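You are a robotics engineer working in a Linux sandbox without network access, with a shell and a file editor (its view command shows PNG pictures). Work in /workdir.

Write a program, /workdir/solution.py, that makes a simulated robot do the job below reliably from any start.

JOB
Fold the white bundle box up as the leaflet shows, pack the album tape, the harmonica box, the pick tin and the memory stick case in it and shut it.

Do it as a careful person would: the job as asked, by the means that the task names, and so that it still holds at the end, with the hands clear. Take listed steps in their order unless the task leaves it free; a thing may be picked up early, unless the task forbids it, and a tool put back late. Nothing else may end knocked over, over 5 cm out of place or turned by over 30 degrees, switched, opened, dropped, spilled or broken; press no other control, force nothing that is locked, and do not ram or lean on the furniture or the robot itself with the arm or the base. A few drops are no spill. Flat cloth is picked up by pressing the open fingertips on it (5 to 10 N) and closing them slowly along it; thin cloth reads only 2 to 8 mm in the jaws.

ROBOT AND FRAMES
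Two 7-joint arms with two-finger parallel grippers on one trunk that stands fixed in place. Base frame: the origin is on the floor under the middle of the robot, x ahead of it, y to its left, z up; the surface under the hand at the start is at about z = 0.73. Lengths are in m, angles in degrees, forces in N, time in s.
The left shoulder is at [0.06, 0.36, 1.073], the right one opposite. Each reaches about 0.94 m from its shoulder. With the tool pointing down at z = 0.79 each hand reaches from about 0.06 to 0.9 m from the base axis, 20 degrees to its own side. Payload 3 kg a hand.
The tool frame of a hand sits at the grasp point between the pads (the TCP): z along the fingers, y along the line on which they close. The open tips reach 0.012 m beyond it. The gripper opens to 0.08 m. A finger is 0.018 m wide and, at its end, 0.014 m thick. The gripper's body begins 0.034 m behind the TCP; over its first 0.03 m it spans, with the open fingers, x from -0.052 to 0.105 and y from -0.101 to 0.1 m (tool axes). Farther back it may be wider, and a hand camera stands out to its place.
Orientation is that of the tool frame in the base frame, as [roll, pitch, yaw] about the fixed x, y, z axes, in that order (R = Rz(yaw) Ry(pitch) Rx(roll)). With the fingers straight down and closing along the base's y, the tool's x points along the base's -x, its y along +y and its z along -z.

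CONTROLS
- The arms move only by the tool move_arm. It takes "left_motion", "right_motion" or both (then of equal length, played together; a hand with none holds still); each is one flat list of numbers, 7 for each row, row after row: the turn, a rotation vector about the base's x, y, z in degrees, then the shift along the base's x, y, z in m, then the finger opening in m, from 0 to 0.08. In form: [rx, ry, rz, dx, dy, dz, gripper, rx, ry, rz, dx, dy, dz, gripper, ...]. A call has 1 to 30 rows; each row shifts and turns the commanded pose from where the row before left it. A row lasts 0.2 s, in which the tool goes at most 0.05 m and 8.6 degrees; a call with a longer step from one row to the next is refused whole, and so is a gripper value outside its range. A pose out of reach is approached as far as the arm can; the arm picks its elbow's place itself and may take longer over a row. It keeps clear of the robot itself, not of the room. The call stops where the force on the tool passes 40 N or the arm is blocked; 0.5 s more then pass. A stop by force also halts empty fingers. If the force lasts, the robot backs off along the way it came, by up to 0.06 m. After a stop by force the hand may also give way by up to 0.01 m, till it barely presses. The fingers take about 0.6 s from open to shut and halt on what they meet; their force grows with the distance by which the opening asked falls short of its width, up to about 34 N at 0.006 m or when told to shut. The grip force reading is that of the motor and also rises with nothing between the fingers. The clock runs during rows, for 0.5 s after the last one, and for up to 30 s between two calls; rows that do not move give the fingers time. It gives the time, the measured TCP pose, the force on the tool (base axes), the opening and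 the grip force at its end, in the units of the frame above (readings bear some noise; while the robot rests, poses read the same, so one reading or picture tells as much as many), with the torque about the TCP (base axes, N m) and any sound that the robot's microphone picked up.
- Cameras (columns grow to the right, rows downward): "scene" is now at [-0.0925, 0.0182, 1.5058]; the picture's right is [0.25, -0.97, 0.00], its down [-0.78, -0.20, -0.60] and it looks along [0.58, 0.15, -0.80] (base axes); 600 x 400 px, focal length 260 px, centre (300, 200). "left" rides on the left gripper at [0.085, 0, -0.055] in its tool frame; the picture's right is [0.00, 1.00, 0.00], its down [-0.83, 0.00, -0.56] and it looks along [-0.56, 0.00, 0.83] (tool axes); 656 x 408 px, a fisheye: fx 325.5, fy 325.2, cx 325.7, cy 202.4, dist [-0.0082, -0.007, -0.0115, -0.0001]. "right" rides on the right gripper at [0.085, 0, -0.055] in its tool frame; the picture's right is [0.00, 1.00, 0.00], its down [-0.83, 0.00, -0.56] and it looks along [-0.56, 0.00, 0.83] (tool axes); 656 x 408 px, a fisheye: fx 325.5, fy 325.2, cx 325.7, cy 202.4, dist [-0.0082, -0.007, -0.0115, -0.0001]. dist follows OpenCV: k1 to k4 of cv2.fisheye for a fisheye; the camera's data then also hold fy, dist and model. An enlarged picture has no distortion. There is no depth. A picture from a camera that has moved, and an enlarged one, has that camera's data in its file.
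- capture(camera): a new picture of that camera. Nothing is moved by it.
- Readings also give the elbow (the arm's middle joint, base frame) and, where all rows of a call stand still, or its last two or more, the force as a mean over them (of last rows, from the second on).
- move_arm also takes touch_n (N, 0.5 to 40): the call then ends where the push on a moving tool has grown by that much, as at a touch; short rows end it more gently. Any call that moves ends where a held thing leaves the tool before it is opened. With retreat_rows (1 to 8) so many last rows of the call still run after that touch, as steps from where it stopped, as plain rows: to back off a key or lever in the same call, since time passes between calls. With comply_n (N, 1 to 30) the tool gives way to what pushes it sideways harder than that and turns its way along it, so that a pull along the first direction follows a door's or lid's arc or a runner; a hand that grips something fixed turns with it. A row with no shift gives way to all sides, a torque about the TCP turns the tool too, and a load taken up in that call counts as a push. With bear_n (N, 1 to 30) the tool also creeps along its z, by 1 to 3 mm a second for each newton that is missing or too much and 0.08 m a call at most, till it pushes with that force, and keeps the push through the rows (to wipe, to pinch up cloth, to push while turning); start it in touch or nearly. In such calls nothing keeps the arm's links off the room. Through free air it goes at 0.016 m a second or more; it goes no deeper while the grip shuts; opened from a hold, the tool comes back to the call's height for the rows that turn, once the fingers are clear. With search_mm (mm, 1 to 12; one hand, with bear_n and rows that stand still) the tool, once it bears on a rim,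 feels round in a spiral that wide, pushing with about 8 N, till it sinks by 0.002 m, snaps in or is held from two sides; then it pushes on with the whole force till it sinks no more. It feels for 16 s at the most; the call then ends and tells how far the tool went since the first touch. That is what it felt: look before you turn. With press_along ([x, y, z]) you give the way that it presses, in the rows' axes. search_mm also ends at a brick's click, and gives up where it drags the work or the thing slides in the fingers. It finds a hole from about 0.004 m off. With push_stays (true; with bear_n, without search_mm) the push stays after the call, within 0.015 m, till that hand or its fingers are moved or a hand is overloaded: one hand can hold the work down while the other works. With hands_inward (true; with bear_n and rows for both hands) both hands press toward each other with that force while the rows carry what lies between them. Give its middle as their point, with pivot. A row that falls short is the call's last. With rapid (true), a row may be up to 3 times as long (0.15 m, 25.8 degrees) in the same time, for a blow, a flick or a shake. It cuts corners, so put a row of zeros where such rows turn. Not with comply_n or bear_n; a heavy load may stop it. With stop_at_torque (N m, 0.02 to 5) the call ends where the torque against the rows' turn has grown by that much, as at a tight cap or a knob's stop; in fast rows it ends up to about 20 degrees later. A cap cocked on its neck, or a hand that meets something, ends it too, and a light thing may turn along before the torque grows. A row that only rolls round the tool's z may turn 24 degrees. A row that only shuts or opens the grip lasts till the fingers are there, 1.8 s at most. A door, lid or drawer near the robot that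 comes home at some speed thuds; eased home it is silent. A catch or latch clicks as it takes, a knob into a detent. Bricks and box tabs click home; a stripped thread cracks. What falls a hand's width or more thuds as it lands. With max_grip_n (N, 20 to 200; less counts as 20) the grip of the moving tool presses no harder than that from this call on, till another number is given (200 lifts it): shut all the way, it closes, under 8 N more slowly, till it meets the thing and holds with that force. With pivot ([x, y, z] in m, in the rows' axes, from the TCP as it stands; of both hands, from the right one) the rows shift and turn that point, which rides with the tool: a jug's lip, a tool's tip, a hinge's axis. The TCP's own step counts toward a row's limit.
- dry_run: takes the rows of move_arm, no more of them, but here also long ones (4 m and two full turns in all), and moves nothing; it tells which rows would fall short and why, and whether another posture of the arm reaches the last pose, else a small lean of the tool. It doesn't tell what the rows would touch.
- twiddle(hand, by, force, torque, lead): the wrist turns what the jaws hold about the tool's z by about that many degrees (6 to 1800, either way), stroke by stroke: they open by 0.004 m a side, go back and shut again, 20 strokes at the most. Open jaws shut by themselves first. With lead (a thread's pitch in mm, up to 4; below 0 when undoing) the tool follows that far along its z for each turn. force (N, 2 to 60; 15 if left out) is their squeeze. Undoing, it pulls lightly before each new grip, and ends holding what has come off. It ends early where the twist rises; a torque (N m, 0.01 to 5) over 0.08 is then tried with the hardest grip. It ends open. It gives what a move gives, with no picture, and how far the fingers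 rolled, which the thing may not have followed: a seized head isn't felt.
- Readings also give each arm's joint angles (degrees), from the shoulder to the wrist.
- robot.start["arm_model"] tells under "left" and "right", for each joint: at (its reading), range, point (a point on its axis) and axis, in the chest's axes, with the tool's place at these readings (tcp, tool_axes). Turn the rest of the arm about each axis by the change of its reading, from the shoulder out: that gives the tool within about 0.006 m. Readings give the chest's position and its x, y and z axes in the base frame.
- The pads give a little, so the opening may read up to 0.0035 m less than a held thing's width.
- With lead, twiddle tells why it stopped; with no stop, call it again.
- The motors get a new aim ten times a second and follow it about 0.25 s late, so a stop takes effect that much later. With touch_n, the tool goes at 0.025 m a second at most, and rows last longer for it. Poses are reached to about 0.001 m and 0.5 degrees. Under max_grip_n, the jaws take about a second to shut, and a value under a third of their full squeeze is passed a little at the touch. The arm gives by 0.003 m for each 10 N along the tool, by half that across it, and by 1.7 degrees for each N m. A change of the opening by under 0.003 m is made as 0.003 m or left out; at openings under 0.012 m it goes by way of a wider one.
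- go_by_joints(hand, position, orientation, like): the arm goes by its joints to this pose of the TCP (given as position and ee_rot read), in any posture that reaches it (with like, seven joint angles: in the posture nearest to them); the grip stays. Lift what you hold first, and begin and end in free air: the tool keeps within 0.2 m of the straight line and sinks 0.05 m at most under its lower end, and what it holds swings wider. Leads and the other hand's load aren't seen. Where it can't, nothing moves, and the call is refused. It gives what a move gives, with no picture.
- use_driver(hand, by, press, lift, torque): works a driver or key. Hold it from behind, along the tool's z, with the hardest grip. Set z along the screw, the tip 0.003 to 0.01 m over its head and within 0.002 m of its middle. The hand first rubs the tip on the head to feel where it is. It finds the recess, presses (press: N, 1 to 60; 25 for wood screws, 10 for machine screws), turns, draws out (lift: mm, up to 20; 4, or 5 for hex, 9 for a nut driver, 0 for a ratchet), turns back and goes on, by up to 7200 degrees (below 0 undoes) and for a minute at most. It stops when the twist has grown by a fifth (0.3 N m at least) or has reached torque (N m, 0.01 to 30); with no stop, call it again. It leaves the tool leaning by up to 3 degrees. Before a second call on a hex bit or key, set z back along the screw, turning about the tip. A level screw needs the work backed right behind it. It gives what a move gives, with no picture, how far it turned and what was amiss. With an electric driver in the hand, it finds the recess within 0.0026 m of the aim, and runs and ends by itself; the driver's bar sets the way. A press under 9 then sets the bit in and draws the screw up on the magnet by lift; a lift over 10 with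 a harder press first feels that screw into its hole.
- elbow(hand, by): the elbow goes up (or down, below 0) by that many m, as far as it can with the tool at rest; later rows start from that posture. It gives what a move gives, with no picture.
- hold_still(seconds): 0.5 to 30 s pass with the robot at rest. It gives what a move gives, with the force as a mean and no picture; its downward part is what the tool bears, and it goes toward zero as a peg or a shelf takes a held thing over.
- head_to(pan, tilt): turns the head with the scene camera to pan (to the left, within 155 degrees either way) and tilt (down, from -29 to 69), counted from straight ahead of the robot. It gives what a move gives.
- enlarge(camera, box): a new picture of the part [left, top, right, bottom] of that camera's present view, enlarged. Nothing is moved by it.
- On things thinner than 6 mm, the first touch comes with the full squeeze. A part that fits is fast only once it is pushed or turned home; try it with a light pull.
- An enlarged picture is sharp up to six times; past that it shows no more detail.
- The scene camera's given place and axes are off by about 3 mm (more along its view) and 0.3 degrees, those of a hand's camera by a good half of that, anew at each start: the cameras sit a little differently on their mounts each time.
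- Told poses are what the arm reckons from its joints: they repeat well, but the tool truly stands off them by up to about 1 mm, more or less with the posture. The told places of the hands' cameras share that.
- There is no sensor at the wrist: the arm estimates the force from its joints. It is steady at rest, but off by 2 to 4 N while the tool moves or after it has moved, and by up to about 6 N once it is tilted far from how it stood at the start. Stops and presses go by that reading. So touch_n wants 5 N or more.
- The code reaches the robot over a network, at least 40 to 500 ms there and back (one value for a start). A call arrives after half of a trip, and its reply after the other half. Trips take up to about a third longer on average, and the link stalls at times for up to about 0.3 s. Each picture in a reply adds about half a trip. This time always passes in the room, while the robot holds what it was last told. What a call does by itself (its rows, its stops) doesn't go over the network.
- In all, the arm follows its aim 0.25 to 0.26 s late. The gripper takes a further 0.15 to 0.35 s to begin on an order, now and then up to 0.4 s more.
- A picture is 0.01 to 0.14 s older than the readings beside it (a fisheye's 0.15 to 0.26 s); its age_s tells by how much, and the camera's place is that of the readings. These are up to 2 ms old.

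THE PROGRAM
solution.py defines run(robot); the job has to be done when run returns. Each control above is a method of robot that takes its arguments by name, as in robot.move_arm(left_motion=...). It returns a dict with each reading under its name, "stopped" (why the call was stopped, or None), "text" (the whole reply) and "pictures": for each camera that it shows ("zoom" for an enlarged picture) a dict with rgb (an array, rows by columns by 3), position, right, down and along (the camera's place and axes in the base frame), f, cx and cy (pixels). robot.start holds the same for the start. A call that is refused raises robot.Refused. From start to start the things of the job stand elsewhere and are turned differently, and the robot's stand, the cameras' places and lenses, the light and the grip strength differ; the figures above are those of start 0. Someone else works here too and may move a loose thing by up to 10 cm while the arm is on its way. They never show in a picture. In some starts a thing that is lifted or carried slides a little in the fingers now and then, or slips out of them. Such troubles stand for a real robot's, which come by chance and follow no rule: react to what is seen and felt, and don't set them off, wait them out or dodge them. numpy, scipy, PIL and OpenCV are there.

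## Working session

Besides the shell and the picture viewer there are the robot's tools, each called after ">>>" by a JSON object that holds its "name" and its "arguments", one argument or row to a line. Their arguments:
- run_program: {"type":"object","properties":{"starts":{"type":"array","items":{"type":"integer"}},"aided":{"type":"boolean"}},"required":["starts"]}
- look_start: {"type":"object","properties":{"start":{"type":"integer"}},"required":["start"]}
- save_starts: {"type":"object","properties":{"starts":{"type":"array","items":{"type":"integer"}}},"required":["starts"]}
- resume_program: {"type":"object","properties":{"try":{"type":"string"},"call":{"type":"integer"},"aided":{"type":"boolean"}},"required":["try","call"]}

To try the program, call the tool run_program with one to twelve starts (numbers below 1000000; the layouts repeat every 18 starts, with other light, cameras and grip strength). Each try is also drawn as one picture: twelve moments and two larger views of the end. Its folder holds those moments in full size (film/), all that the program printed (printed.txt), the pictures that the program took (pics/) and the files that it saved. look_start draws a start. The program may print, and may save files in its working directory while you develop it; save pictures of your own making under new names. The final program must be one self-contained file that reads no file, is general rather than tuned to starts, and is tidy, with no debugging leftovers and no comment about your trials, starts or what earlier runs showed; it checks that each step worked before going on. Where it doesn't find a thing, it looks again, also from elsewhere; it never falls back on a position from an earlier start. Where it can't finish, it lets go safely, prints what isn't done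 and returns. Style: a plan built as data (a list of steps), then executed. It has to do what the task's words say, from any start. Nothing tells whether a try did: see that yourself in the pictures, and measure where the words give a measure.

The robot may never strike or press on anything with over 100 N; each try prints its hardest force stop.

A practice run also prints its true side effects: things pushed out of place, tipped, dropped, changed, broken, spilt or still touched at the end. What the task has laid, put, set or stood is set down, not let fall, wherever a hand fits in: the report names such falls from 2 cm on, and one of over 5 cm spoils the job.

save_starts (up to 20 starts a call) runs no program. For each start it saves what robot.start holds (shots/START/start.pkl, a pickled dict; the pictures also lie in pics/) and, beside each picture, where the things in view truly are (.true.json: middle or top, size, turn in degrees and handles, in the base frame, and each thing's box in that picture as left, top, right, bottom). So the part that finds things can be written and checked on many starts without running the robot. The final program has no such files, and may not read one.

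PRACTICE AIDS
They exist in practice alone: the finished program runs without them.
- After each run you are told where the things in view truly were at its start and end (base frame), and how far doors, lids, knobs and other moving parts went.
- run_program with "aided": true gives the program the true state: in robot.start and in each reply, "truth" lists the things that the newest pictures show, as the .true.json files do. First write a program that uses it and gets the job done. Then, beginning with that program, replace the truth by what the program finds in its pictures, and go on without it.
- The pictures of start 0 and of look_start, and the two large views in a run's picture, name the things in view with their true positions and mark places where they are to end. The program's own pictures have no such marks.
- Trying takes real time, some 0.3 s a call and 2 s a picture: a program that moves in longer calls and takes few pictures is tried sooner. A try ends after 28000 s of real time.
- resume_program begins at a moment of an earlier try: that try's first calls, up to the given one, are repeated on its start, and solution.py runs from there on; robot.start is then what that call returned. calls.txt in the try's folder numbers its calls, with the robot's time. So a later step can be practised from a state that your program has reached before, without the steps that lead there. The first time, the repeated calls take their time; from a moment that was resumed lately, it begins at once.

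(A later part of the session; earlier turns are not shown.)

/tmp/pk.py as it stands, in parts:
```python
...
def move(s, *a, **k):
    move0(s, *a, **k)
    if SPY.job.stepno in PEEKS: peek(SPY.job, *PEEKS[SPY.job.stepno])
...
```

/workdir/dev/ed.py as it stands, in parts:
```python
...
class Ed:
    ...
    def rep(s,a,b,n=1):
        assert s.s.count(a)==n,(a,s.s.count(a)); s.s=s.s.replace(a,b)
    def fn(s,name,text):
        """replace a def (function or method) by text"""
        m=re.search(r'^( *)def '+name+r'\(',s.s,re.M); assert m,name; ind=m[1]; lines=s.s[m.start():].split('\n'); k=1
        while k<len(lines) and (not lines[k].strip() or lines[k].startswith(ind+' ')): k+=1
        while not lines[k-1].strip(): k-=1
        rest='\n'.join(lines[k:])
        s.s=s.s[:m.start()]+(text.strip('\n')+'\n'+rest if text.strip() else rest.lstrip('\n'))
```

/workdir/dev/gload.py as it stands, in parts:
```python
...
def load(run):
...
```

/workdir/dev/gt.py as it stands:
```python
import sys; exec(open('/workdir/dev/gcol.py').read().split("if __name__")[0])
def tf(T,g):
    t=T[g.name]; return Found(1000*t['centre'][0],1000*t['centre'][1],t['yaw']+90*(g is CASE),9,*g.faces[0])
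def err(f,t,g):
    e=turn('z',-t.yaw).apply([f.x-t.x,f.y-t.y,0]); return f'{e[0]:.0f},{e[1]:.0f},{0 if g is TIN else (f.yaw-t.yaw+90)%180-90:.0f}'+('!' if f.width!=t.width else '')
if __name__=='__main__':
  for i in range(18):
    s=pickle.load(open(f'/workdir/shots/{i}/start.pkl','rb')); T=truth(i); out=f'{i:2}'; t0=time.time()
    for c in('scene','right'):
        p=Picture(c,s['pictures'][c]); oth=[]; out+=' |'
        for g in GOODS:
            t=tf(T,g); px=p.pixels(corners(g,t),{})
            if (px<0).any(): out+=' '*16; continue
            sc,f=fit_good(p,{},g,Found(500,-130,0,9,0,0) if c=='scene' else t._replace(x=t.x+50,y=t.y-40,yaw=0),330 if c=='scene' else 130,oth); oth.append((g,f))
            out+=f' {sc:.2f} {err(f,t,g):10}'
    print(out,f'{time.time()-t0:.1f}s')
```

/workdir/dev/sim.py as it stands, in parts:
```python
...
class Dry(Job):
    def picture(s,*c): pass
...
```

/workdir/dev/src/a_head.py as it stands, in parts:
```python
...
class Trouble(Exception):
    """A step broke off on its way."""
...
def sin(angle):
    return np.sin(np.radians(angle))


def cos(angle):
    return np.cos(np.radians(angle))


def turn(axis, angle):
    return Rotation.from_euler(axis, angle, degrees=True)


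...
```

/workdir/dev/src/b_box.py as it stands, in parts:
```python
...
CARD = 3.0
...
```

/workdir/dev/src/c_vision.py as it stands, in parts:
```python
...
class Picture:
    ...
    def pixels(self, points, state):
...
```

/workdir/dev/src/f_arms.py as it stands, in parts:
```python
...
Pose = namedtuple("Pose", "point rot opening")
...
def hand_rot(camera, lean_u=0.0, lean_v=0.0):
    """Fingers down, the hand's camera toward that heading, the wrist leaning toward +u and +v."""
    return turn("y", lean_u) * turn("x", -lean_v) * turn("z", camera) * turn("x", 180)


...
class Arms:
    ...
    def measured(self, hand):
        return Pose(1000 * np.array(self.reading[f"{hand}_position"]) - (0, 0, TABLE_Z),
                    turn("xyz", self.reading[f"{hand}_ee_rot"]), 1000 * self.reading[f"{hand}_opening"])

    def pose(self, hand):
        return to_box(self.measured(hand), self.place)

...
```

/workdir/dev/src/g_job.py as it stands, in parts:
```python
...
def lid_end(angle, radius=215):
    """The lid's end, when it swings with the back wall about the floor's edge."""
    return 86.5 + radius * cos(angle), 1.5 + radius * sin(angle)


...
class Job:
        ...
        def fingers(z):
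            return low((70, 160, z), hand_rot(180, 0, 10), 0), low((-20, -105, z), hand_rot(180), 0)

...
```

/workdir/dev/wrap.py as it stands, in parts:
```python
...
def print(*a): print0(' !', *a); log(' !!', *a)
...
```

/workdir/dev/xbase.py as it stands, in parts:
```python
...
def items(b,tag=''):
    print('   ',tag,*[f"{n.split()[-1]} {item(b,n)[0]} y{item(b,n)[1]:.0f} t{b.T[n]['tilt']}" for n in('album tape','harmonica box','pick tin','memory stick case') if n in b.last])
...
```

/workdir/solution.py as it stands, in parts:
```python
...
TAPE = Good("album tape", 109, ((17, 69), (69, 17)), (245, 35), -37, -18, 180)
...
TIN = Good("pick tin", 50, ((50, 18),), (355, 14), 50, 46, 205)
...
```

```bash
cd /workdir/dev; cat build.py; echo ------; cat wrap.py; echo ------; cat sim.py; echo -----; cat ed.py; echo ----; cat lg.sh; cat seg.sh; cat lp.sh
```

```text
#!/usr/bin/env python3
# build.py final | build.py [last] | build.py RUN_START first [last] [extra.py]
import sys,glob,pickle,base64
src=''.join(open(f).read() for f in sorted(glob.glob('/workdir/dev/src/*.py'))); a=sys.argv[1:]
extra=''.join(open(x).read() for x in a if x.endswith('.py')); a=[x for x in a if not x.endswith('.py')]
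if a!=['final']:
    res,first,last=None,0,99
    if a and '_' in a[0]:
        r,s=a[0].split('_'); d=f'/workdir/runs/{r}_start{s}'; first=int(a[1]); last=int(a[2]) if len(a)>2 else 99
        c,st=pickle.load(open(d+'/dev.pkl','rb'))['states'][first]; res=(c,base64.b64encode(st).decode()); print('try',d.split('/')[-1],'call',c)
    elif a: last=int(a[0])
    src+=open('/workdir/dev/wrap.py').read()+f'\nRESUME={res!r}\nFIRST,LAST={first},{last}\n'+extra
compile(src,'solution.py','exec'); open('/workdir/solution.py','w').write(src)
------


# ======== development wrapper
import pickle, base64, traceback, io
np.set_printoptions(precision=1, suppress=True, linewidth=220)
TRUE = {'left side':'near side','right side':'far side','left front ear':'near front ear','right front ear':'far front ear','left back ear':'near back ear','right back ear':'far back ear','front wall':'front','wall top':'top','inner wall':'inner','back wall':'back','lid':'lid','left lid wing':'near wing','right lid wing':'far wing','lid flap':'flap'}
def short(n): return ''.join(w[0] for w in n.split()) if ' ' in n else n
LOGF = io.StringIO()
def log(*a): LOGF.write(' '.join(map(str, a)) + '\n')
class Spy:
    def __init__(s, robot, calls):
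        s.robot, s.start, s.Refused, s.calls, s.T, s.fresh, s.t = robot, robot.start, robot.Refused, calls, {}, set(), robot.start.get('t', 0); s.joints = []; s.job = None; s.note(robot.start)
    def note(s, r):
        for t in r.get('truth') or []:
            n = t['name'].replace('white bundle box ', ''); n = TRUE.get(n, n); s.T[n] = t; s.fresh.add(n)
        s.t = r.get('t', s.t)
    def __getattr__(s, name):
        def call(**k):
            try: r = getattr(s.robot, name)(**k)
            except s.Refused as e: log('   REFUSED', name, e); raise
            s.calls += 1; s.note(r)
            if 'left_position' in r and name not in ('capture', 'enlarge'):
                s.joints.append((s.calls, {x: r[x] for x in r if x.startswith(('left_', 'right_'))}))
                if s.job:
                    a = s.job.arms; old = a.reading; a.reading = r
                    extra = ' | '.join(l[:260] for l in r['text'].split('\n') if not l.startswith(('t:', 'left_', 'right_', 'chest', 'head pan', 'left joints allow', 'right joints allow', 'stops so far')))
                    log(f'   {s.calls} {name[:4]} t{s.t}', *[f'{h[0]} p{a.pose(h).point} f{a.force(h)} g{a.pose(h).opening:.1f}/{r[h+"_finger_force"]:.0f}' for h in HANDS], extra); a.reading = old
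            return r
        return call
LOOKS = []
def compare(job, tag, names=()):
    spy = job.robot; b = spy.T.get('white bundle box'); out = ''
    if b:
        e = turn('z', -job.box['yaw']).apply([job.box['x'] - 1000 * b['centre'][0], job.box['y'] - 1000 * b['centre'][1], 0])
        out = f"err {e[0]:.1f} {e[1]:.1f} yaw {job.box['yaw']:.1f}/{b['yaw']:.0f}" + (f" tilt{b['tilt']}" if b['tilt'] else '') + ('' if 'white bundle box' in spy.fresh else '?')
    for n in TRUE.values():
        t = spy.T[n]['now'] if n in spy.T and n in spy.fresh else None
        if n in names: out += f" {short(n)}={job.box.get(n, 0):.0f}~{names[n]:.0f}/{'?' if t is None else round(t)}"
        elif t is not None and abs(t - job.box.get(n, 0)) > 4: out += f" ({short(n)} {job.box.get(n, 0):.0f}/{t:.0f})"
    log('  ', tag, spy.calls, out); return out
look0 = Job.look
def look(job, cameras, creases=(), *a, **k):
    spy = job.robot; spy.fresh = set(); guess = {**job.box, **job.arms.place._asdict(), **dict(creases)}; c0 = spy.calls
    t0 = time.process_time()
    try: fit = look0(job, cameras, creases, *a, **k); doubt = fit.doubt
    finally: LOOKS.append(dict(step=job.stepno, calls=(c0 + 1, spy.calls), cameras=list(cameras), creases=list(dict(creases)), guess=guess, state=dict(job.box), truth={n: spy.T[n] for n in spy.T}, fresh=set(spy.fresh)))
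    job.lastlook = compare(job, f'LOOK n{fit.agreeing}-{fit.conflicting} d{max(doubt["x"], doubt["y"]):.1f} {time.process_time() - t0:.0f}s', {n: doubt[n] for n in dict(creases)})
    if CHEAT and spy.T:
        b = spy.T['white bundle box']; st = dict(job.box); fixed = []
        if 'white bundle box' in spy.fresh and (np.hypot(st['x'] - 1000 * b['centre'][0], st['y'] - 1000 * b['centre'][1]) > 4 or abs(st['yaw'] - b['yaw']) > 1.5):
            st.update(x=1000 * b['centre'][0] + .7, y=1000 * b['centre'][1] - 1, yaw=b['yaw']); fixed.append('place')
        for n in TRUE.values():
            if n in spy.fresh and abs(spy.T[n]['now'] - st.get(n, 0)) > 5: st[n] = spy.T[n]['now']; fixed += [short(n)] * (n in dict(creases))
        job.adopt(st)
        if fixed: job.lastlook += ' FIXED ' + ','.join(fixed)
    return fit
CHEAT = True
FITS = []
fit_good0 = fit_good
def fit_good(picture, state, good, guess, span, others=(), faces=None, stay=0.):
    others = list(others); t0 = time.process_time(); sc, f = fit_good0(picture, state, good, guess, span, others, faces, stay); t = SPY.T.get(good.name); out = ''
    if t:
        yaw = t['yaw'] + 90 * (good is CASE); e = turn('z', -yaw).apply([f.x - 1000 * t['centre'][0], f.y - 1000 * t['centre'][1], f.floor + f.height / 2 - 1000 * t['centre'][2] + 730])
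        out = f'err {e} yaw {0 if good is TIN else (f.yaw - yaw + 90) % 180 - 90:.0f} tilt {t["tilt"]}'
    log(f'   FIT {SPY.calls} {good.name[:5]} {picture.camera} score {sc:.2f} w{f.width} fl{f.floor:.0f} jump {np.hypot(f.x - guess.x, f.y - guess.y):.0f} {out} {time.process_time() - t0:.1f}s')
    FITS.append(dict(call=SPY.calls, camera=picture.camera, data={k: v for k, v in picture.data.items() if k != 'rgb'}, white=picture.white, state=dict(state), good=good.name, guess=tuple(guess), span=span, others=[(g.name, tuple(x)) for g, x in others], faces=faces, stay=stay, truth=t))
    return sc, f
Job.look = look
near_end0 = near_end
def near_end(picture, state, good, middle, heading):
    r = near_end0(picture, state, good, middle, heading); t = SPY.T.get(good.name)
    if t: log(f'   HELD slid {r - good.length / 2:.0f} true', turn('z', -heading).apply(1000 * np.array(t['centre']) - (0, 0, 730) - middle), t['tilt'])
    return r
STEPS = [step for stage in PLAN for step in stage.steps]
class Stop(BaseException): pass
print0 = print
def print(*a): print0(' !', *a); log(' !!', *a)
take_step0, perform0, run0 = take_step, perform, run
STATES = {}
def snap(job, k):
    st = {n: v for n, v in job.__dict__.items() if n not in ('robot', 'arms')}; st['stations'] = {n: tuple(v) for n, v in job.stations.items()}; st['goods'] = {g.name: tuple(v) for g, v in job.goods.items()}; st['grip'] = None
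    st['arms'] = dict(place=tuple(job.arms.place), **{n: {h: (p.point, p.rot.as_quat(), p.opening) for h, p in getattr(job.arms, n).items()} for n in ('told', 'aims')})
    STATES.setdefault(k, (SPY.calls, pickle.dumps(st)))
def take_step(job, step):
    global FIRST
    k = [s is step for s in STEPS].index(True)
    if k < FIRST: return
    FIRST = 0; snap(job, k)
    if k > LAST: raise Stop()
    job.stepno, job.lastlook = k, ''; log(f'== {k} {step.what} (call {SPY.calls})')
    try: take_step0(job, step)
    except Trouble as e: log(" @", [f.name+":"+str(f.lineno) for f in traceback.extract_tb(e.__traceback__)][-6:-2], str(e)[:150]); print0(k, 'TROUBLE at call', SPY.calls); raise
    if 'FIXED' in job.lastlook or VERBOSE: print0(k, round(SPY.t), job.lastlook)
def perform(job, stage):
    if [s is stage.steps[-1] for s in STEPS].index(True) < FIRST: return True
    return perform0(job, stage)
init0 = Job.__init__
def init(job, spy):
    init0(job, spy); spy.job = job
    if RESUME:
        st = pickle.loads(base64.b64decode(RESUME[1])); arms = st.pop('arms'); job.__dict__.update(st)
        job.arms.place = Place(*arms['place'])
        for k in ('told', 'aims'): setattr(job.arms, k, {h: Pose(p, Rotation.from_quat(q), g) for h, (p, q, g) in arms[k].items()})
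    job.stations = {n: Place(*v) for n, v in job.stations.items()}; job.goods = {g: Found(*job.goods[g.name]) for g in GOODS if g.name in job.goods}
Job.__init__ = init
VERBOSE = False
def run(robot):
    global SPY
    SPY = spy = Spy(robot, RESUME[0] if RESUME else 0)
    try: run0(spy)
    except Stop: pass
    except Exception as e: print0('CRASH', repr(e)); log(traceback.format_exc())
    finally:
        if spy.T:
            spy.fresh = set()
            for c in CAMERAS: spy.capture(camera=c)
            print0('END', *[f'{short(n)}={spy.T[n]["now"]:.0f}' for n in TRUE.values() if n in spy.T])
        open('log.txt', 'w').write(LOGF.getvalue()); pickle.dump(dict(states=STATES, looks=LOOKS, joints=spy.joints, fits=FITS), open('dev.pkl', 'wb'))
------
# offline kinematic check of the plan:  sim.py [layouts] [first step] [last step]
import sys,glob,pickle
sys.path.insert(0,'/workdir/dev')
import kin as K
for f in sorted(glob.glob('/workdir/dev/src/*.py')): exec(compile(open(f).read(),f,'exec'))
np.set_printoptions(precision=0,suppress=True,linewidth=200)
LAY=pickle.load(open('/workdir/dev/layouts.pkl','rb'))
PLAN=[st for stage in PLAN for st in stage.steps]
class Refused(Exception): pass
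class Fake:
    Refused=Refused
    def __init__(s,i):
        s.start=pickle.load(open(f'/workdir/shots/{i}/start.pkl','rb')); s.t=0; s.i=i
        s.q={h:np.array(s.start[h+'_joint angles']) for h in HANDS}; s.g={h:80. for h in HANDS}
        s.cmd={h:(1000*np.array(s.start[h+'_position']),turn('xyz',s.start[h+'_ee_rot'])) for h in HANDS}
        s.table,_,T=LAY[i]; s.T=T; lf=T.get('box leaflet')
        s.leaf=(np.array(lf['centre'][:2])*1000,lf['yaw']+90) if lf else (np.array([s.table[2]+108,LAY[i][1][1]+50]),0)
        s.wall=s.table[1] if i!=8 else 770; s.reset(); s.goods=[n for n in('album tape','harmonica box','pick tin','memory stick case')]
    def reset(s): s.w={}
    def rec(s,k,v,info=''):
        if k not in s.w or v<s.w[k][0]: s.w[k]=(v,info)
    def check(s):
        S={h:K.spheres(h,s.q[h],s.g[h]) for h in HANDS}
        A={h:np.vstack([v for k,v in S[h].items() if k not in('base','sh','upper')]) for h in HANDS}
        d=np.linalg.norm(A['left'][:,None,:3]-A['right'][None,:,:3],axis=2)-A['left'][:,None,3]-A['right'][None,:,3]
        if d.min()<s.w.get('gap',(1e9,))[0]: s.rec('gap',d.min(),'/'.join(K.gap(S['left'],S['right'])[1:]) if d.min()<30 else '')
        g=K.gap({k:S['left'][k] for k in('base','sh','upper')},{k:v for k,v in S['right'].items() if k not in('base','sh','upper','fingers')}); s.rec('sh',g[0],g[1]+'/'+g[2]); g=K.gap({'base':S['left']['base']},{k:S['right'][k] for k in('body','cam','l7')}); s.rec('base',g[0],g[2])
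        for h in HANDS:
            a=A[h]; l=turn('z',-s.leaf[1]).apply(a[:,:3]-(*s.leaf[0],730))
            z=np.clip(l[:,2],0,265); front=-96.5+z*96.5/265*1.0
            dx=np.maximum(front-l[:,0],0)*cos(20); dy=np.maximum(abs(l[:,1])-210,0); dz=np.maximum(l[:,2]-265,0)
            s.rec('leaf',(np.sqrt(dx**2+dy**2+dz**2)-a[:,3]).min(),h[0])
            s.rec('wall',*min(((np.hypot(np.maximum(s.wall-v[:,1],0),np.maximum(s.table[0]-25-v[:,0],0))-v[:,3]).min(),k) for k,v in S[h].items()))
            lo,hi=np.array(K.M[h]['range']).T; m=np.minimum(s.q[h]-lo,hi-s.q[h]); s.rec('lim',m.min(),f'{h[0]}{m.argmin()+1}')
            own=K.gap({k:S[h][k] for k in('body','cam','l7','grip','l6','wrist')},{k:S[h][k] for k in('base','sh','upper')}); s.rec('own',own[0],h[0]+own[1]+'/'+own[2])
            for n in s.goods:
                t=s.T[n]; l=abs(turn('z',-t['yaw']).apply(a[:,:3]-1000*np.array(t['centre'])))-500*np.array(t['size'])
                s.rec('goods',(np.linalg.norm(np.maximum(l,0),axis=1)-a[:,3]).min(),n[:5])
    def reply(s):
        r={'stopped':None,'text':'heard: click, click','t':s.t}
        for h in HANDS: r.update({h+'_position':s.cmd[h][0]/1000,h+'_ee_rot':s.cmd[h][1].as_euler('xyz',degrees=True),h+'_opening':s.g[h]/1000,h+'_force':np.array([19.*(1 if h=='left' else -1),0,5]),h+'_joint angles':s.q[h]})
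        return r
    def hold_still(s,seconds): s.t+=seconds; return s.reply()
    def move_arm(s,left_motion=None,right_motion=None,**k):
        R={h:np.reshape(m,(-1,7)) for h,m in zip(HANDS,(left_motion,right_motion)) if m is not None}; n=len(next(iter(R.values()))); assert n<=30; acc=0
        for i in range(n):
            for h in R:
                r=R[h][i]; assert np.linalg.norm(r[:3])<=8.6 and np.linalg.norm(r[3:6])<=.05
                s.cmd[h]=(s.cmd[h][0]+r[3:6]*1000,Rotation.from_rotvec(r[:3],degrees=True)*s.cmd[h][1]); s.g[h]=r[6]*1000+8*(h=='right' and abs(r[6]*1000+8-getattr(s,'width',-99))<.1)
                acc+=np.linalg.norm(r[3:6])*1000+3*np.linalg.norm(r[:3])
            if acc>20 or i==n-1:
                acc=0
                for h in R:
                    s.q[h],e=K.ik(h,s.cmd[h][0],s.cmd[h][1].as_matrix(),s.q[h],it=12); s.rec('reach',-e,h[0])
                s.check()
        s.t+=.2*n+.9; return s.reply()
    def go_by_joints(s,hand,position,orientation,like):
        p,R=1000*np.array(position),turn('xyz',orientation); q,e=K.ik(hand,p,R.as_matrix(),like)
        if e>1: s.rec('refused',-e,hand[0]); raise Refused()
        q0=s.q[hand]; n=int(abs(q-q0).max()/10)+1
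        for k in range(n): s.q[hand]=q0+(q-q0)*(k+1)/n; s.check()
        s.cmd[hand]=(p,R); s.t+=1+n*.25; return s.reply()
near_end=lambda p,s,g,*a: g.length/2
class Dry(Job):
    def picture(s,*c): pass
    def look(s,cameras,creases=(),**k):
        s.robot.t+=1+.3*len(cameras); s.box.update(dict(creases)); return {k:0 for k in dict(creases)}
    def find_blank(s):
        t,b,_=LAY[s.robot.i]; s.adopt(dict(zip(('x','y','yaw'),b))); s.stations=stations(Table(*t)); T=s.robot.T; s.white=dict(right=0)
        for g in GOODS: t=T[g.name]; s.goods[g]=Found(1000*t['centre'][0],1000*t['centre'][1],t['yaw']+90*(g is CASE),9,*g.faces[0])
    def see_good(s,g,*a,**k):
        s.robot.width=g.faces[0][0]; s.robot.t+=1.2
        if g.name in s.robot.goods: s.robot.goods.remove(g.name)
        elif g is TAPE and s.goods[g].floor==CARD: s.goods[g]=s.goods[g]._replace(width=69,height=17)
        return True
    def calibrate(s): s.reach_edges(SIDES)
time.sleep=lambda t: 0
LIM={'base':42,'sh':22,'gap':20,'leaf':8,'wall':15,'lim':5,'own':10,'goods':8,'reach':-1,'refused':0}
def sim(i,verbose=False,last=99):
    r=Fake(i); j=Dry(r); out=[]
    for k,st in enumerate(PLAN[:last+1]):
        r.reset(); getattr(j,st.action.__name__)(*st.arguments)
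        bad=' '.join(f'{n}={v:.0f}{info}' for n,(v,info) in r.w.items() if v<LIM[n] and (k,n)!=(17,'gap'))
        if verbose: print(k,st.what[:24].ljust(24),round(r.t),r.q['left'],round(K.swivel('left',r.q['left'])),r.q['right'],round(K.swivel('right',r.q['right'])),bad)
        elif bad: out.append(f'{k}:{bad}')
    return f'L{i} '+str(np.array(list(j.stations.values()))[:,:2].ravel())+' '+' | '.join(out)
if __name__=='__main__':
    ls=[int(x) for x in sys.argv[1].split(',')] if sys.argv[1]!='all' else range(18)
    if len(ls)==1: print(sim(ls[0],True))
    else:
        from multiprocessing import Pool
        for l in Pool(2).imap(sim,ls): print(l)
-----
import re
class Ed:
    def __init__(s,name):
        import glob; s.p=glob.glob(f'/workdir/dev/src/{name}*.py')[0] if '/' not in name else name; s.s=open(s.p).read()
    def __enter__(s): return s
    def __exit__(s,t,*a):
        if t is None: open(s.p,'w').write(s.s)
    def rep(s,a,b,n=1):
        assert s.s.count(a)==n,(a,s.s.count(a)); s.s=s.s.replace(a,b)
    def fn(s,name,text):
        """replace a def (function or method) by text"""
        m=re.search(r'^( *)def '+name+r'\(',s.s,re.M); assert m,name; ind=m[1]; lines=s.s[m.start():].split('\n'); k=1
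        while k<len(lines) and (not lines[k].strip() or lines[k].startswith(ind+' ')): k+=1
        while not lines[k-1].strip(): k-=1
        rest='\n'.join(lines[k:])
        s.s=s.s[:m.start()]+(text.strip('\n')+'\n'+rest if text.strip() else rest.lstrip('\n'))
----
#!/bin/bash
# last run's log, right hand only with -r
d=$(ls -d /workdir/runs/* | tail -${2:-1} | head -1); echo $d
if [ "$1" = r ]; then sed -E 's/ l p\[[^]]*\] f\[[^]]*\] g[0-9.\/-]+//' $d/log.txt | cut -c1-200; else cut -c1-230 $d/log.txt; fi
#!/bin/bash
# seg.sh RUN_START from_call to_call [r|l|x]
f=/workdir/runs/${1%_*}_start${1#*_}/log.txt
awk -v a=$2 -v b=$3 '{ if ($1 ~ /^[0-9]+$/) c=$1; if (c>=a && c<=b) print }' $f | sed 's/stopped in row/STOP/; s/the commanded pose is now the measured one//' | case $4 in r) sed -E 's/ l p\[[^]]*\] f\[[^]]*\] g[0-9.\/-]+//';; l) sed -E 's/ r p\[[^]]*\] f\[[^]]*\] g[0-9.\/-]+//';; *) cat;; esac | sed -E 's/\[ +/[/g; s/ +/ /g' | cut -c1-${5:-190}
/workdir/dev/lg.sh ${1:-r} | grep -v spot | sed -e ':a;N;$!ba;s/ *\n *PEEK/ PEEK/g' | sed 's/stopped in row/STOP/; s/the commanded pose is now the measured one//' | cut -c1-230
```

View /workdir/start0/pics/000_scene.png

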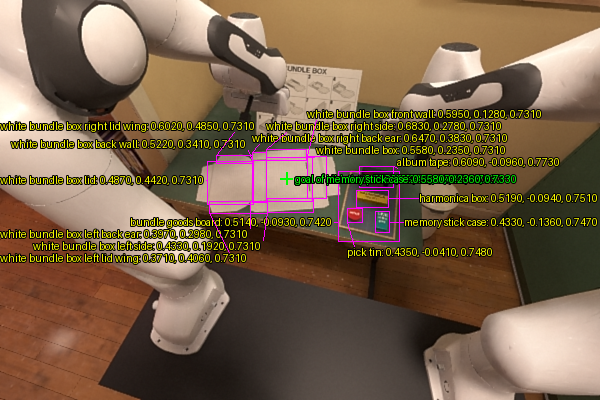

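```bash
cd /workdir/dev; export OMP_NUM_THREADS=1; nproc; cat kin.py; python3 -c "
import pickle,numpy as np
np.set_printoptions(precision=0,suppress=True)
L=pickle.load(open('layouts.pkl','rb'))
for i in range(18):
    t,b,T=L[i]; print(i,np.array(t),np.array(b))
print({k:(v['size'],v['yaw']) for k,v in L[0][2].items() if 'size' in v})
"; ls /workdir/runs | tail -8
```

```text
1
import pickle,numpy as np
from scipy.spatial.transform import Rotation as Rot
M=pickle.load(open('/workdir/shots/0/start.pkl','rb'))['arm_model']
CH=np.array([0,0,1073.1])
def rod(a,t):
    K=np.array([[0,-a[2],a[1]],[a[2],0,-a[0]],[-a[1],a[0],0]]); return np.eye(3)+np.sin(t)*K+(1-np.cos(t))*K@K
PT={h:np.array(M[h]['point'])*1000+CH for h in M}; AX={h:np.array(M[h]['axis'])/np.linalg.norm(M[h]['axis'],axis=1)[:,None] for h in M}
def fk(h,q):
    R=np.eye(3); t=np.zeros(3); P=[];A=[]
    for i in range(7):
        P.append(R@PT[h][i]+t); A.append(R@AX[h][i])
        Q=rod(AX[h][i],np.radians(q[i]-M[h]['at'][i])); t=t+R@(PT[h][i]-Q@PT[h][i]); R=R@Q
    return np.array(P),np.array(A),R@(np.array(M[h]['tcp'])*1000+CH)+t,R@np.array(M[h]['tool_axes']).T
def swivel(h,q):
    P,A,p,R=fk(h,q); w=P[5]-P[0]; w/=np.linalg.norm(w); e=P[3]-P[0]; e-=w*(e@w); up=np.array([0,0,1.])-w*w[2]; up/=np.linalg.norm(up)
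    return np.degrees(np.arctan2(e@np.cross(up,w),e@up))   # + = elbow to the left
def seg(a,b,r,n=None):
    n=n or max(2,int(np.linalg.norm(b-a)/20)+1); return np.c_[np.linspace(a,b,n),np.full(n,r)]
def hand_spheres(p,R,g=40):
    T=lambda x,y,z: p+R@np.array([x,y,z],float)
    S={'body':np.vstack([seg(T(0,-82,-54),T(0,82,-54),20)]+[seg(T(x,-80,-80),T(x,80,-80),22) for x in(-9,9)]),
       'fingers':np.vstack([np.vstack([seg(T(0,s*(g/2+7),4),T(0,s*(g/2+7),-6),8.5),seg(T(0,s*(g/2+9),-10),T(0,s*(g/2+15),-30),11)]) for s in(-1,1)]),
       'cam':np.vstack([seg(T(85,0,-57),T(85,0,-60),25),seg(T(85,0,-80),T(40,0,-100),14)]),
       'box':seg(T(-36,-15,-62),T(-36,15,-62),17),
       'l7':seg(T(0,0,-130),T(0,0,-250),47),'grip':seg(T(30,0,-132),T(62,0,-132),26)}
    return S
def spheres(h,q,g=40,side=-1):
    P,A,p,R=fk(h,q); S=hand_spheres(p,R,g); w=P[5]; a=A[5]*side; f=A[4]; f=f*np.sign(f@(P[3]-w))
    S['l6']=seg(w,P[6],48)
    S['wrist']=seg(w-a*5,w+a*75,50)
    S['fore']=np.vstack([seg(w+f*200,w+f*384,58),seg(w+a*75,w+f*200+a*60,40)])
    S['elbow']=seg(P[3]-A[3]*60,P[3]+A[3]*60,62)
    S['upper']=seg(P[0],P[2],62)
    S['sh']=seg(P[0]-A[1]*60,P[0]+A[1]*60,66)
    S['base']=np.vstack([seg(P[0],P[0]-(0,0,200),66),seg(P[0]-(20,0,280),P[0]-(60,0,280),90)])
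    return S
def gap(S,T):
    best=(1e9,)
    for a in S:
        for b in T:
            d=(np.linalg.norm(S[a][:,None,:3]-T[b][None,:,:3],axis=2)-S[a][:,None,3]-T[b][None,:,3]).min()
            if d<best[0]: best=(round(d),a,b)
    return best
def ik(h,p,R,q0,sw=None,it=60):
    """nearest solution (least-norm steps); with sw the swivel is held"""
    q=np.array(q0,float); lo,hi=np.array(M[h]['range']).T
    for _ in range(it):
        P,A,t,Q=fk(h,q); e=np.r_[p-t,200*Rot.from_matrix(R@Q.T).as_rotvec()]
        J=np.vstack([np.cross(A,t-P).T,200*A.T])
        if sw is not None:
            s=swivel(h,q); J=np.vstack([J,[200*(swivel(h,q+np.eye(7)[i]*.01)-s)/.01 for i in range(7)]]); e=np.r_[e,200*np.radians(sw-s)]
        n=np.linalg.norm(e)
        if n<.05: break
        q=np.clip(q+np.degrees(J.T@np.linalg.solve(J@J.T+30*np.eye(len(e)),e*min(1,60/n))),lo,hi)
    return q,n
0 [356. 716. 752.  16.] [559. 234.  19.]
1 [256. 656. 664. -40.] [454. 217.  16.]
2 [ 308.  576.  716. -156.] [525. 124.  -2.]
3 [304. 668. 680. -64.] [450. 167.  13.]
4 [256. 700. 632.  40.] [463. 224.  17.]
5 [ 304.  568.  700. -124.] [489.  67.   6.]
6 [304. 676. 712. -44.] [496. 186.  13.]
7 [256. 724. 640.  12.] [457. 268. -11.]
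8 [360. 608. 748.  64.] [561. 267.  -2.]
9 [356. 756. 744.   8.] [535. 237.  20.]
10 [404. 724. 780.   8.] [559. 187.  27.]
11 [356. 624. 752. -80.] [546. 123.  13.]
12 [404. 724. 756.  16.] [575. 252.  30.]
13 [ 304.  620.  692. -124.] [507. 152.  31.]
14 [ 352.  672.  728. -100.] [513. 218.   2.]
15 [304. 724. 692.  24.] [522. 224.   7.]
16 [304. 620. 712. -92.] [443. 138. -15.]
17 [404. 720. 768. -20.] [559. 189.  19.]
{'white bundle box': ([0.213, 0.173, 0.003], 19.0), 'album tape': ([0.109, 0.069, 0.017], -91.0), 'white bundle box inside': ([0.186, 0.136], 19.0), 'harmonica box': ([0.108, 0.034, 0.024], -91.0), 'pick tin': ([0.05, 0.05, 0.018], -91.0), 'memory stick case': ([0.038, 0.07, 0.017], -91.0), 'bundle goods board': ([0.19, 0.27, 0.025], -91.0)}
105_start8
106_start8
107_start8
108_start8
109_start0
109_start10
109_start2
109_start4
```

```bash
cd /workdir/dev; python3 -c "
import pickle,numpy as np
L=pickle.load(open('layouts.pkl','rb'))
for k,v in L[0][2].items():
    if 'inside' in k or k=='white bundle box' or 'goal' in k: print(k,v)
"; ls /workdir/runs/109_start10; cat /workdir/runs/109_start10/printed.txt | tail -30; grep -n "HELD\|== 3\|FIT" /workdir/runs/109_start10/log.txt | cut -c1-170 | tail -50
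```

```text
white bundle box {'name': 'white bundle box', 'centre': [0.558, 0.235, 0.731], 'size': [0.213, 0.173, 0.003], 'yaw': 19.0, 'tilt': 0, 'foot_top_z': [0.73, 0.733], 'box': [532, 30, 653, 224]}
white bundle box inside {'name': 'white bundle box inside', 'top': [0.558, 0.236, 0.733], 'size': [0.186, 0.136], 'yaw': 19.0}
calls.txt
dev.pkl
film
film.png
log.txt
pics
printed.txt
solution.py
12 191 err -1.4 -0.7 yaw 2.5/2 ns=56~1/90 fs=90~1/91 FIXED ns
14 216 err -1.3 -1.1 yaw 2.5/2 fs=90~1/90 ffe=87~4/92 FIXED ffe
15 241 err -2.5 -0.7 yaw 2.2/3 (nbe 85/91) front=30~1/28 top=2~8/7 inner=11~9/9 FIXED top
25 401 err -1.9 0.2 yaw 41.1/41 (nbe 91/86) nw=76~2/92 FIXED nw
35 623 err -0.9 1.1 yaw 3.9/4 back=89~1/88 lid=101~1/93 (flap 58/86) FIXED lid
 ! The box is folded, packed and shut.
END ns=90 fs=90 nfe=90 ffe=90 nbe=90 fbe=90 front=89 top=86 inner=93 back=88 lid=93 nw=90 fw=97 flap=86
2:   FIT 0 album scene score 1.26 w17 fl9 jump 95 err [-4.3 -4.   0.5] yaw 0 tilt 90 0.4s
3:   FIT 0 harmo scene score 1.64 w34 fl9 jump 10 err [-3.  -3.3  0. ] yaw 0 tilt 0 0.3s
4:   FIT 0 pick  scene score 1.68 w50 fl9 jump 95 err [-1.6  1.5  0. ] yaw 0 tilt 0 0.0s
5:   FIT 0 memor scene score 1.64 w38 fl9 jump 87 err [-2.3  2.7  0.5] yaw 0 tilt 0 0.3s
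25:== 3 reach the sides (call 28)
224:== 30 pack the album tape (call 233)
226:   FIT 235 album right score 1.31 w17 fl9 jump 6 err [0.  0.  0.5] yaw 0 tilt 90 0.7s
228:   FIT 237 album right score 1.69 w17 fl9 jump 2 err [ 1.9 -0.6  0.5] yaw -1 tilt 90 0.7s
233:   HELD slid -2 true [-2.7  0.3 34.7] 90
241:   FIT 250 album right score 1.15 w69 fl3 jump 13 err [2.3 0.2 0.5] yaw -0 tilt 0 0.4s
242:== 31 pack the harmonica box (call 250)
244:   FIT 252 harmo right score 1.88 w34 fl9 jump 4 err [-0.3 -1.   0. ] yaw 0 tilt 0 0.6s
246:   FIT 254 harmo right score 2.09 w34 fl9 jump 0 err [-0.3 -1.   0. ] yaw 0 tilt 0 0.6s
251:   HELD slid 31 true [-0.4 -0.3 11.7] 1
256:   FIT 264 harmo right score 1.70 w34 fl3 jump 1 err [2.3 0.8 0. ] yaw -0 tilt 0 0.4s
257:== 32 pack the pick tin (call 264)
259:   FIT 266 pick  right score 1.64 w50 fl9 jump 2 err [0. 0. 0.] yaw 0 tilt 0 0.0s
261:   FIT 268 pick  right score 1.74 w50 fl9 jump 3 err [ 1.4 -2.5  0. ] yaw 0 tilt 0 0.0s
270:   FIT 277 pick  right score 1.67 w50 fl3 jump 0 err [ 0.  -1.4  0. ] yaw 0 tilt 0 0.1s
271:== 33 pack the memory stick case (call 277)
273:   FIT 279 memor right score 1.64 w38 fl9 jump 3 err [-2.2 -0.4  0.5] yaw 0 tilt 0 0.3s
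275:   FIT 281 memor right score 1.72 w38 fl9 jump 2 err [-4.4 -0.8  0.5] yaw 1 tilt 0 0.3s
280:   HELD slid -3 true [-3.2 -0.1  8.9] 0
285:   FIT 291 memor right score 1.50 w38 fl3 jump 1 err [-3.5 -0.7  0.5] yaw -0 tilt 0 0.2s
286:== 34 swing the lid over the box (call 291)
299:== 35 tuck the flap in and press the lid home (call 306)
```

```bash
cd /workdir/dev; export OMP_NUM_THREADS=1; cat > /tmp/e1.py <<'EOF'
import sys; sys.path.insert(0,'/workdir/dev')
from ed import Ed
with Ed('e_') as e:
    e.rep('(245, 35), -37, -18, 180)','(245, 35), -33, -18, 180)')
    e.rep('(47, 8), -37, 55, 180)','(47, 8), -33, 54, 180)')
    e.rep('(355, 14), 50, 46, 205)','(355, 14), 58, 46, 205)')
    e.rep('(179, 16), 57, -26, 180)','(179, 16), 60, -25, 270)')
    e.fn('near_end','''
def near_end(picture, state, good, middle, heading):
    """How far a thing held over the box reaches from the middle of its underside, along the heading."""
    reach = np.arange(good.length / 2 - 28, 86)
    lines = [turn("z", heading).apply(np.c_[reach, 0 * reach + aside, 0 * reach]) for aside in (0, -30, 30)]
    colours = picture.colours(picture.pixels(middle + np.array(lines), state))
    hue, saturation, value = cv2.split(cv2.cvtColor(colours, cv2.COLOR_RGB2HSV))
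    if good is TAPE:
        seen = value[0] < 0.55 * value[1:].min(0)
    else:
        seen = has_hue(hue[0], *good.hue) & (saturation[0] > 0.55)
    return reach[np.cumsum(seen - 0.4).argmax()]
''')
    e.rep('''def likeness(picture, good):''','''def has_hue(hue, middle, span):
    return abs((hue - middle + 180) % 360 - 180) < span


def likeness(picture, good):''')
    e.rep('''return (abs((hue - middle + 180) % 360 - 180) < span) * np.clip''','''return has_hue(hue, middle, span) * np.clip''')
    e.rep('''felt = (abs(hue - 215) < 15) & ''','''felt = has_hue(hue, 215, 15) & ''')
with Ed('g_') as e:
    e.rep('lid_end(max(8, start - 1))','lid_end(max(10.5, start - 1))')
    e.rep('(10, 25, 40, 52)','(10, 25, 42, 58)')
    e.fn('carry_over','''
    def carry_over(self, good, v):
        """Brings the held thing over the box. Gives u and v for the hand, allowing for a slide in the fingers."""
        arms, width, grip = self.arms, self.goods[good].width, self.grip[1]
        spot, way = np.array([good.u, v]), np.array([cos(good.camera), sin(good.camera)])
        midway = spot if good is TIN else spot - (spot @ way + 10) * way
        arms.move(right=Pose(np.r_[midway, 71 + grip], hand_rot(good.camera), width - 8), step=25, carrying=True)
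        if arms.pose("right").opening < width - 4:
            raise Trouble(f"the {good.name} has slipped out")
        if good is TIN:
            return spot
        time.sleep(0.3)
        slid = near_end(self.picture("right", self.white["right"]), self.box, good,
                        arms.measured("right").point - (0, 0, grip), arms.place.yaw + good.camera) - good.length / 2
        return spot - way * (slid if 3 < abs(slid) < 27 else 0)
''')
    e.rep('Pose(np.array([self.carry_over(good, good.v), good.v, 69 + grip]), ','Pose(np.r_[self.carry_over(good, good.v), 69 + grip], ')
    e.rep('u = self.carry_over(good, 13)','u = self.carry_over(good, 13)[0]')
    e.rep('''x=x, y=y, yaw=self.arms.place.yaw, floor=CARD), None''','''x=x, y=y, yaw=self.arms.place.yaw + good.camera, floor=CARD), None''')
EOF
python3 /tmp/e1.py; cat gload.py; grep -n HELD /workdir/runs/10[0-9]*/log.txt | cut -c1-120 | tail -30; python3 sim.py 4
```

```text
exec(open('/workdir/dev/gt.py').read().split("if __name__=='__main__':\n  for")[0])
def load(run):
    out=[]; d=pickle.load(open(f'/workdir/runs/{run}/dev.pkl','rb'))
    js={}
    for f in glob.glob(f'/workdir/runs/{run}/pics/*.json'):
        if 'true' not in f: js[f]=json.load(open(f))
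    for r in d['fits']:
        c=[f for f in js if r['camera'] in f and np.allclose(js[f]['position'],r['data']['position'],atol=2e-4)]
        if not c: continue
        c=min(c,key=lambda f:abs(int(f.split('/')[-1][:3])-r['call']))
        r['picture']=Picture(r['camera'],{**r['data'],'rgb':np.asarray(Image.open(c[:-4]+'png').convert('RGB'))},r['white']); G={g.name:g for g in GOODS}
        r['good']=G[r['good']]; r['others']=[(G[n],Found(*x)) for n,x in r['others']]; r['guess']=Found(*r['guess']); r['run']=run; out.append(r)
    return out
/workdir/runs/101_start8/log.txt:10:   HELD slid 30 true [-2.3 -0.3 35.7] 90
/workdir/runs/101_start8/log.txt:33:   HELD slid -1 true [-0.1 -1.4 12.9] 0
/workdir/runs/101_start8/log.txt:48:   HELD slid -12 true [-1.3 -0.6  8.7] 0
/workdir/runs/101_start8/log.txt:63:   HELD slid -1 true [ 0.5 -0.3  6.7] 0
/workdir/runs/102_start8/log.txt:10:   HELD slid -3 true [-1.  -0.7 35.8] 90
/workdir/runs/102_start8/log.txt:33:   HELD slid -3 true [-1.5 -0.6 12.4] 0
/workdir/runs/102_start8/log.txt:62:   HELD slid -3 true [ 0.2 -0.4  9.4] 0
/workdir/runs/109_start0/log.txt:237:   HELD slid -3 true [-2.4  0.4 33.5] 90
/workdir/runs/109_start0/log.txt:255:   HELD slid 20 true [-2.1  0.6 11.8] 0
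/workdir/runs/109_start0/log.txt:267:   HELD slid 18 true [-0.9 -0.  10.7] 0
/workdir/runs/109_start0/log.txt:279:   HELD slid 19 true [ 0.5 -0.  12.4] 0
/workdir/runs/109_start0/log.txt:351:   HELD slid -3 true [-2.   0.3  9.2] 0
/workdir/runs/109_start10/log.txt:233:   HELD slid -2 true [-2.7  0.3 34.7] 90
/workdir/runs/109_start10/log.txt:251:   HELD slid 31 true [-0.4 -0.3 11.7] 1
/workdir/runs/109_start10/log.txt:280:   HELD slid -3 true [-3.2 -0.1  8.9] 0
0 find the blank and the g 0 [  2.  -6.   3. 140.   0.  46.   5.] 0 [ 12. -16.   9. 138.   3.  58.  20.] 3 
1 lay the blank square     16 [ -6.   2.  -6. 151.  19.  32. -29.] 0 [ 44.  29.  16. 111. -12.  42.  67.] -8 
2 calibrate the cameras    26 [-48.  24.  48. 138. -33.  34. -63.] 18 [ 66.  48.   9.  89. -10.  43.   9.] -6 base=36body
3 reach the sides          33 [-48.  24.  48. 138. -33.  34. -63.] 18 [ 66.  48.   9.  89. -10.  43.   9.] -6 base=36body
4 start the far side's cre 57 [-41.  31.  40. 136. -41.  30. -57.] 19 [ 67.  49.   8.  89. -11.  42.  10.] -6 base=39body
5 start the near side's cr 81 [-46.  32.  41. 136. -47.  29. -76.] 21 [ 66.  52.  10.  83. -16.  45.  -7.] -8 base=36body
6 turn the hands           85 [-23.  27.  27. 129. -22.  33.  21.] 12 [ 79.  39.  -4. 107.   5.  34.  72.] 3 base=32body
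7 raise the far side       106 [-26.  24.  29. 133. -23.  31.  22.] 12 [ 79.  37.  -4. 107.   5.  35.  72.] 3 base=34cam
8 raise the near side      128 [-26.  30.  31. 124. -18.  50.  18.] 15 [ 81.  37.  -7. 107.   1.  35.  74.] 4 base=35cam
9 hold the floor down      146 [-107.   18.   90.  157.  -14.   27.  -94.] 18 [ 51.  49.   8. 101.   1.  20. -35.] -6 
10 fold the near back ear   158 [-86.  10.  72. 159.  -2.  35. -99.] 10 [ 51.  49.   8. 101.   1.  20. -35.] -6 
11 fold the far back ear    169 [-78.  21.  62. 154. -21.  22. -87.] 19 [ 51.  49.   8. 101.   1.  20. -35.] -6 
12 hold the sides upright   185 [-44.  28.  25. 159. -37.   0. -73.] 13 [ 44.  27.  11. 121.   5.  23. -41.] -5 
13 fold the near front ear  196 [-44.  28.  25. 159. -37.   0. -73.] 13 [ 49.  30.  11. 124.  -2.  16. -30.] -6 
14 fold the far front ear   208 [-44.  28.  25. 159. -37.   0. -73.] 13 [ 38.  37.  14. 110.   1.  26. -42.] -9 
15 raise the front wall     233 [-44.  28.  25. 159. -37.   0. -73.] 13 [ 56.  22.  -3. 130.  20.  21.  35.] 1 
16 fold the front wall over 245 [-44.  28.  25. 159. -37.   0. -73.] 13 [ 72.  49. -14.  95.  12.  42.  53.] 11 gap=10box/body
17 lock its tabs            260 [-114.   22.   94.  152.  -19.   35.  -92.] 22 [ 60.  31.   9. 112.  -0.  26. -23.] -5 
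18 bring the lid within rea 270 [-101.   22.   83.  141.  -16.   41.  -94.] 22 [ 33.  36.  21. 123.  -5.  16. -59.] -12 
19 let go of the box        272 [-101.   22.   83.  141.  -16.   41.  -94.] 22 [ 28.  24.  27. 126.  -0.  26. -60.] -11 
20 reach the wings          281 [-65.  22.  52. 143. -34.  31. -53.] 17 [ 65.  49.   8.  88.  -9.  44. -10.] -6 
21 start the far wing's cre 304 [-57.  30.  42. 138. -43.  29. -46.] 20 [ 65.  50.   7.  88. -10.  42. -10.] -6 
22 start the near wing's cr 327 [-63.  30.  44. 141. -50.  27. -69.] 21 [ 65.  52.  11.  85. -17.  43. -29.] -9 
23 turn the hands           331 [-46.  23.  30. 136. -22.  30.  24.] 11 [79. 52. -3. 82.  3. 46. 52.] 3 sh=20base/cam base=20cam
24 raise the far wing       353 [-49.  21.  33. 140. -23.  28.  25.] 11 [79. 51. -3. 82.  3. 47. 52.] 3 gap=20wrist/l7 sh=12base/cam base=12cam
25 raise the near wing      377 [-50.  28.  35. 129. -18.  48.  21.] 15 [79. 50. -5. 82.  1. 46. 53.] 4 sh=13base/cam base=13cam
26 bring the box to the goo 388 [-59.   1.  44. 147.  -1.  33.   8.] 0 [ 40.  36.  14. 122.  -0.  14. -44.] -9 
27 fold the flap            420 [ 24.  23. -50. 137.  54.  53. -64.] -17 [ 41.  37.  14. 122.   1.  13. -45.] -8 wall=7l7
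28 raise the back wall      435 [ 39.  -4. -58. 146.  18.  41. -28.] 3 [ 41.  37.  14. 122.   1.  13. -45.] -8 wall=9l7
29 let go of the box        437 [ 39.  -4. -58. 146.  18.  41. -28.] 3 [ 38.  25.  17. 125.   3.  23. -45.] -7 
30 pack the album tape      470 [ 39.  -4. -58. 146.  18.  41. -28.] 3 [ 59.  33.  -9. 105.   7.  43.  42.] 5 
31 pack the harmonica box   497 [ 39.  -4. -58. 146.  18.  41. -28.] 3 [ 66.  42. -13.  90.  12.  50.  44.] 9 
32 pack the pick tin        524 [ 39.  -4. -58. 146.  18.  41. -28.] 3 [ 58.  53. -12.  70.  11.  58.  14.] 10 
33 pack the memory stick ca 552 [ 39.  -4. -58. 146.  18.  41. -28.] 3 [ 51.  43.  -7.  87.   6.  50. -53.] 5 
34 swing the lid over the b 579 [ 47.  22. -34. 142.  84.  43. -55.] -12 [ 19.  23.  17. 129.  38.  22. -95.] -7 
35 tuck the flap in and pre 598 [ 76.  -4. -64. 150.  11.  30.   8.] 4 [ 18.  17.  18. 130.  35.  27. -91.] -5 
L4 [402. 280. 472. 183. 497. 165.] 
```

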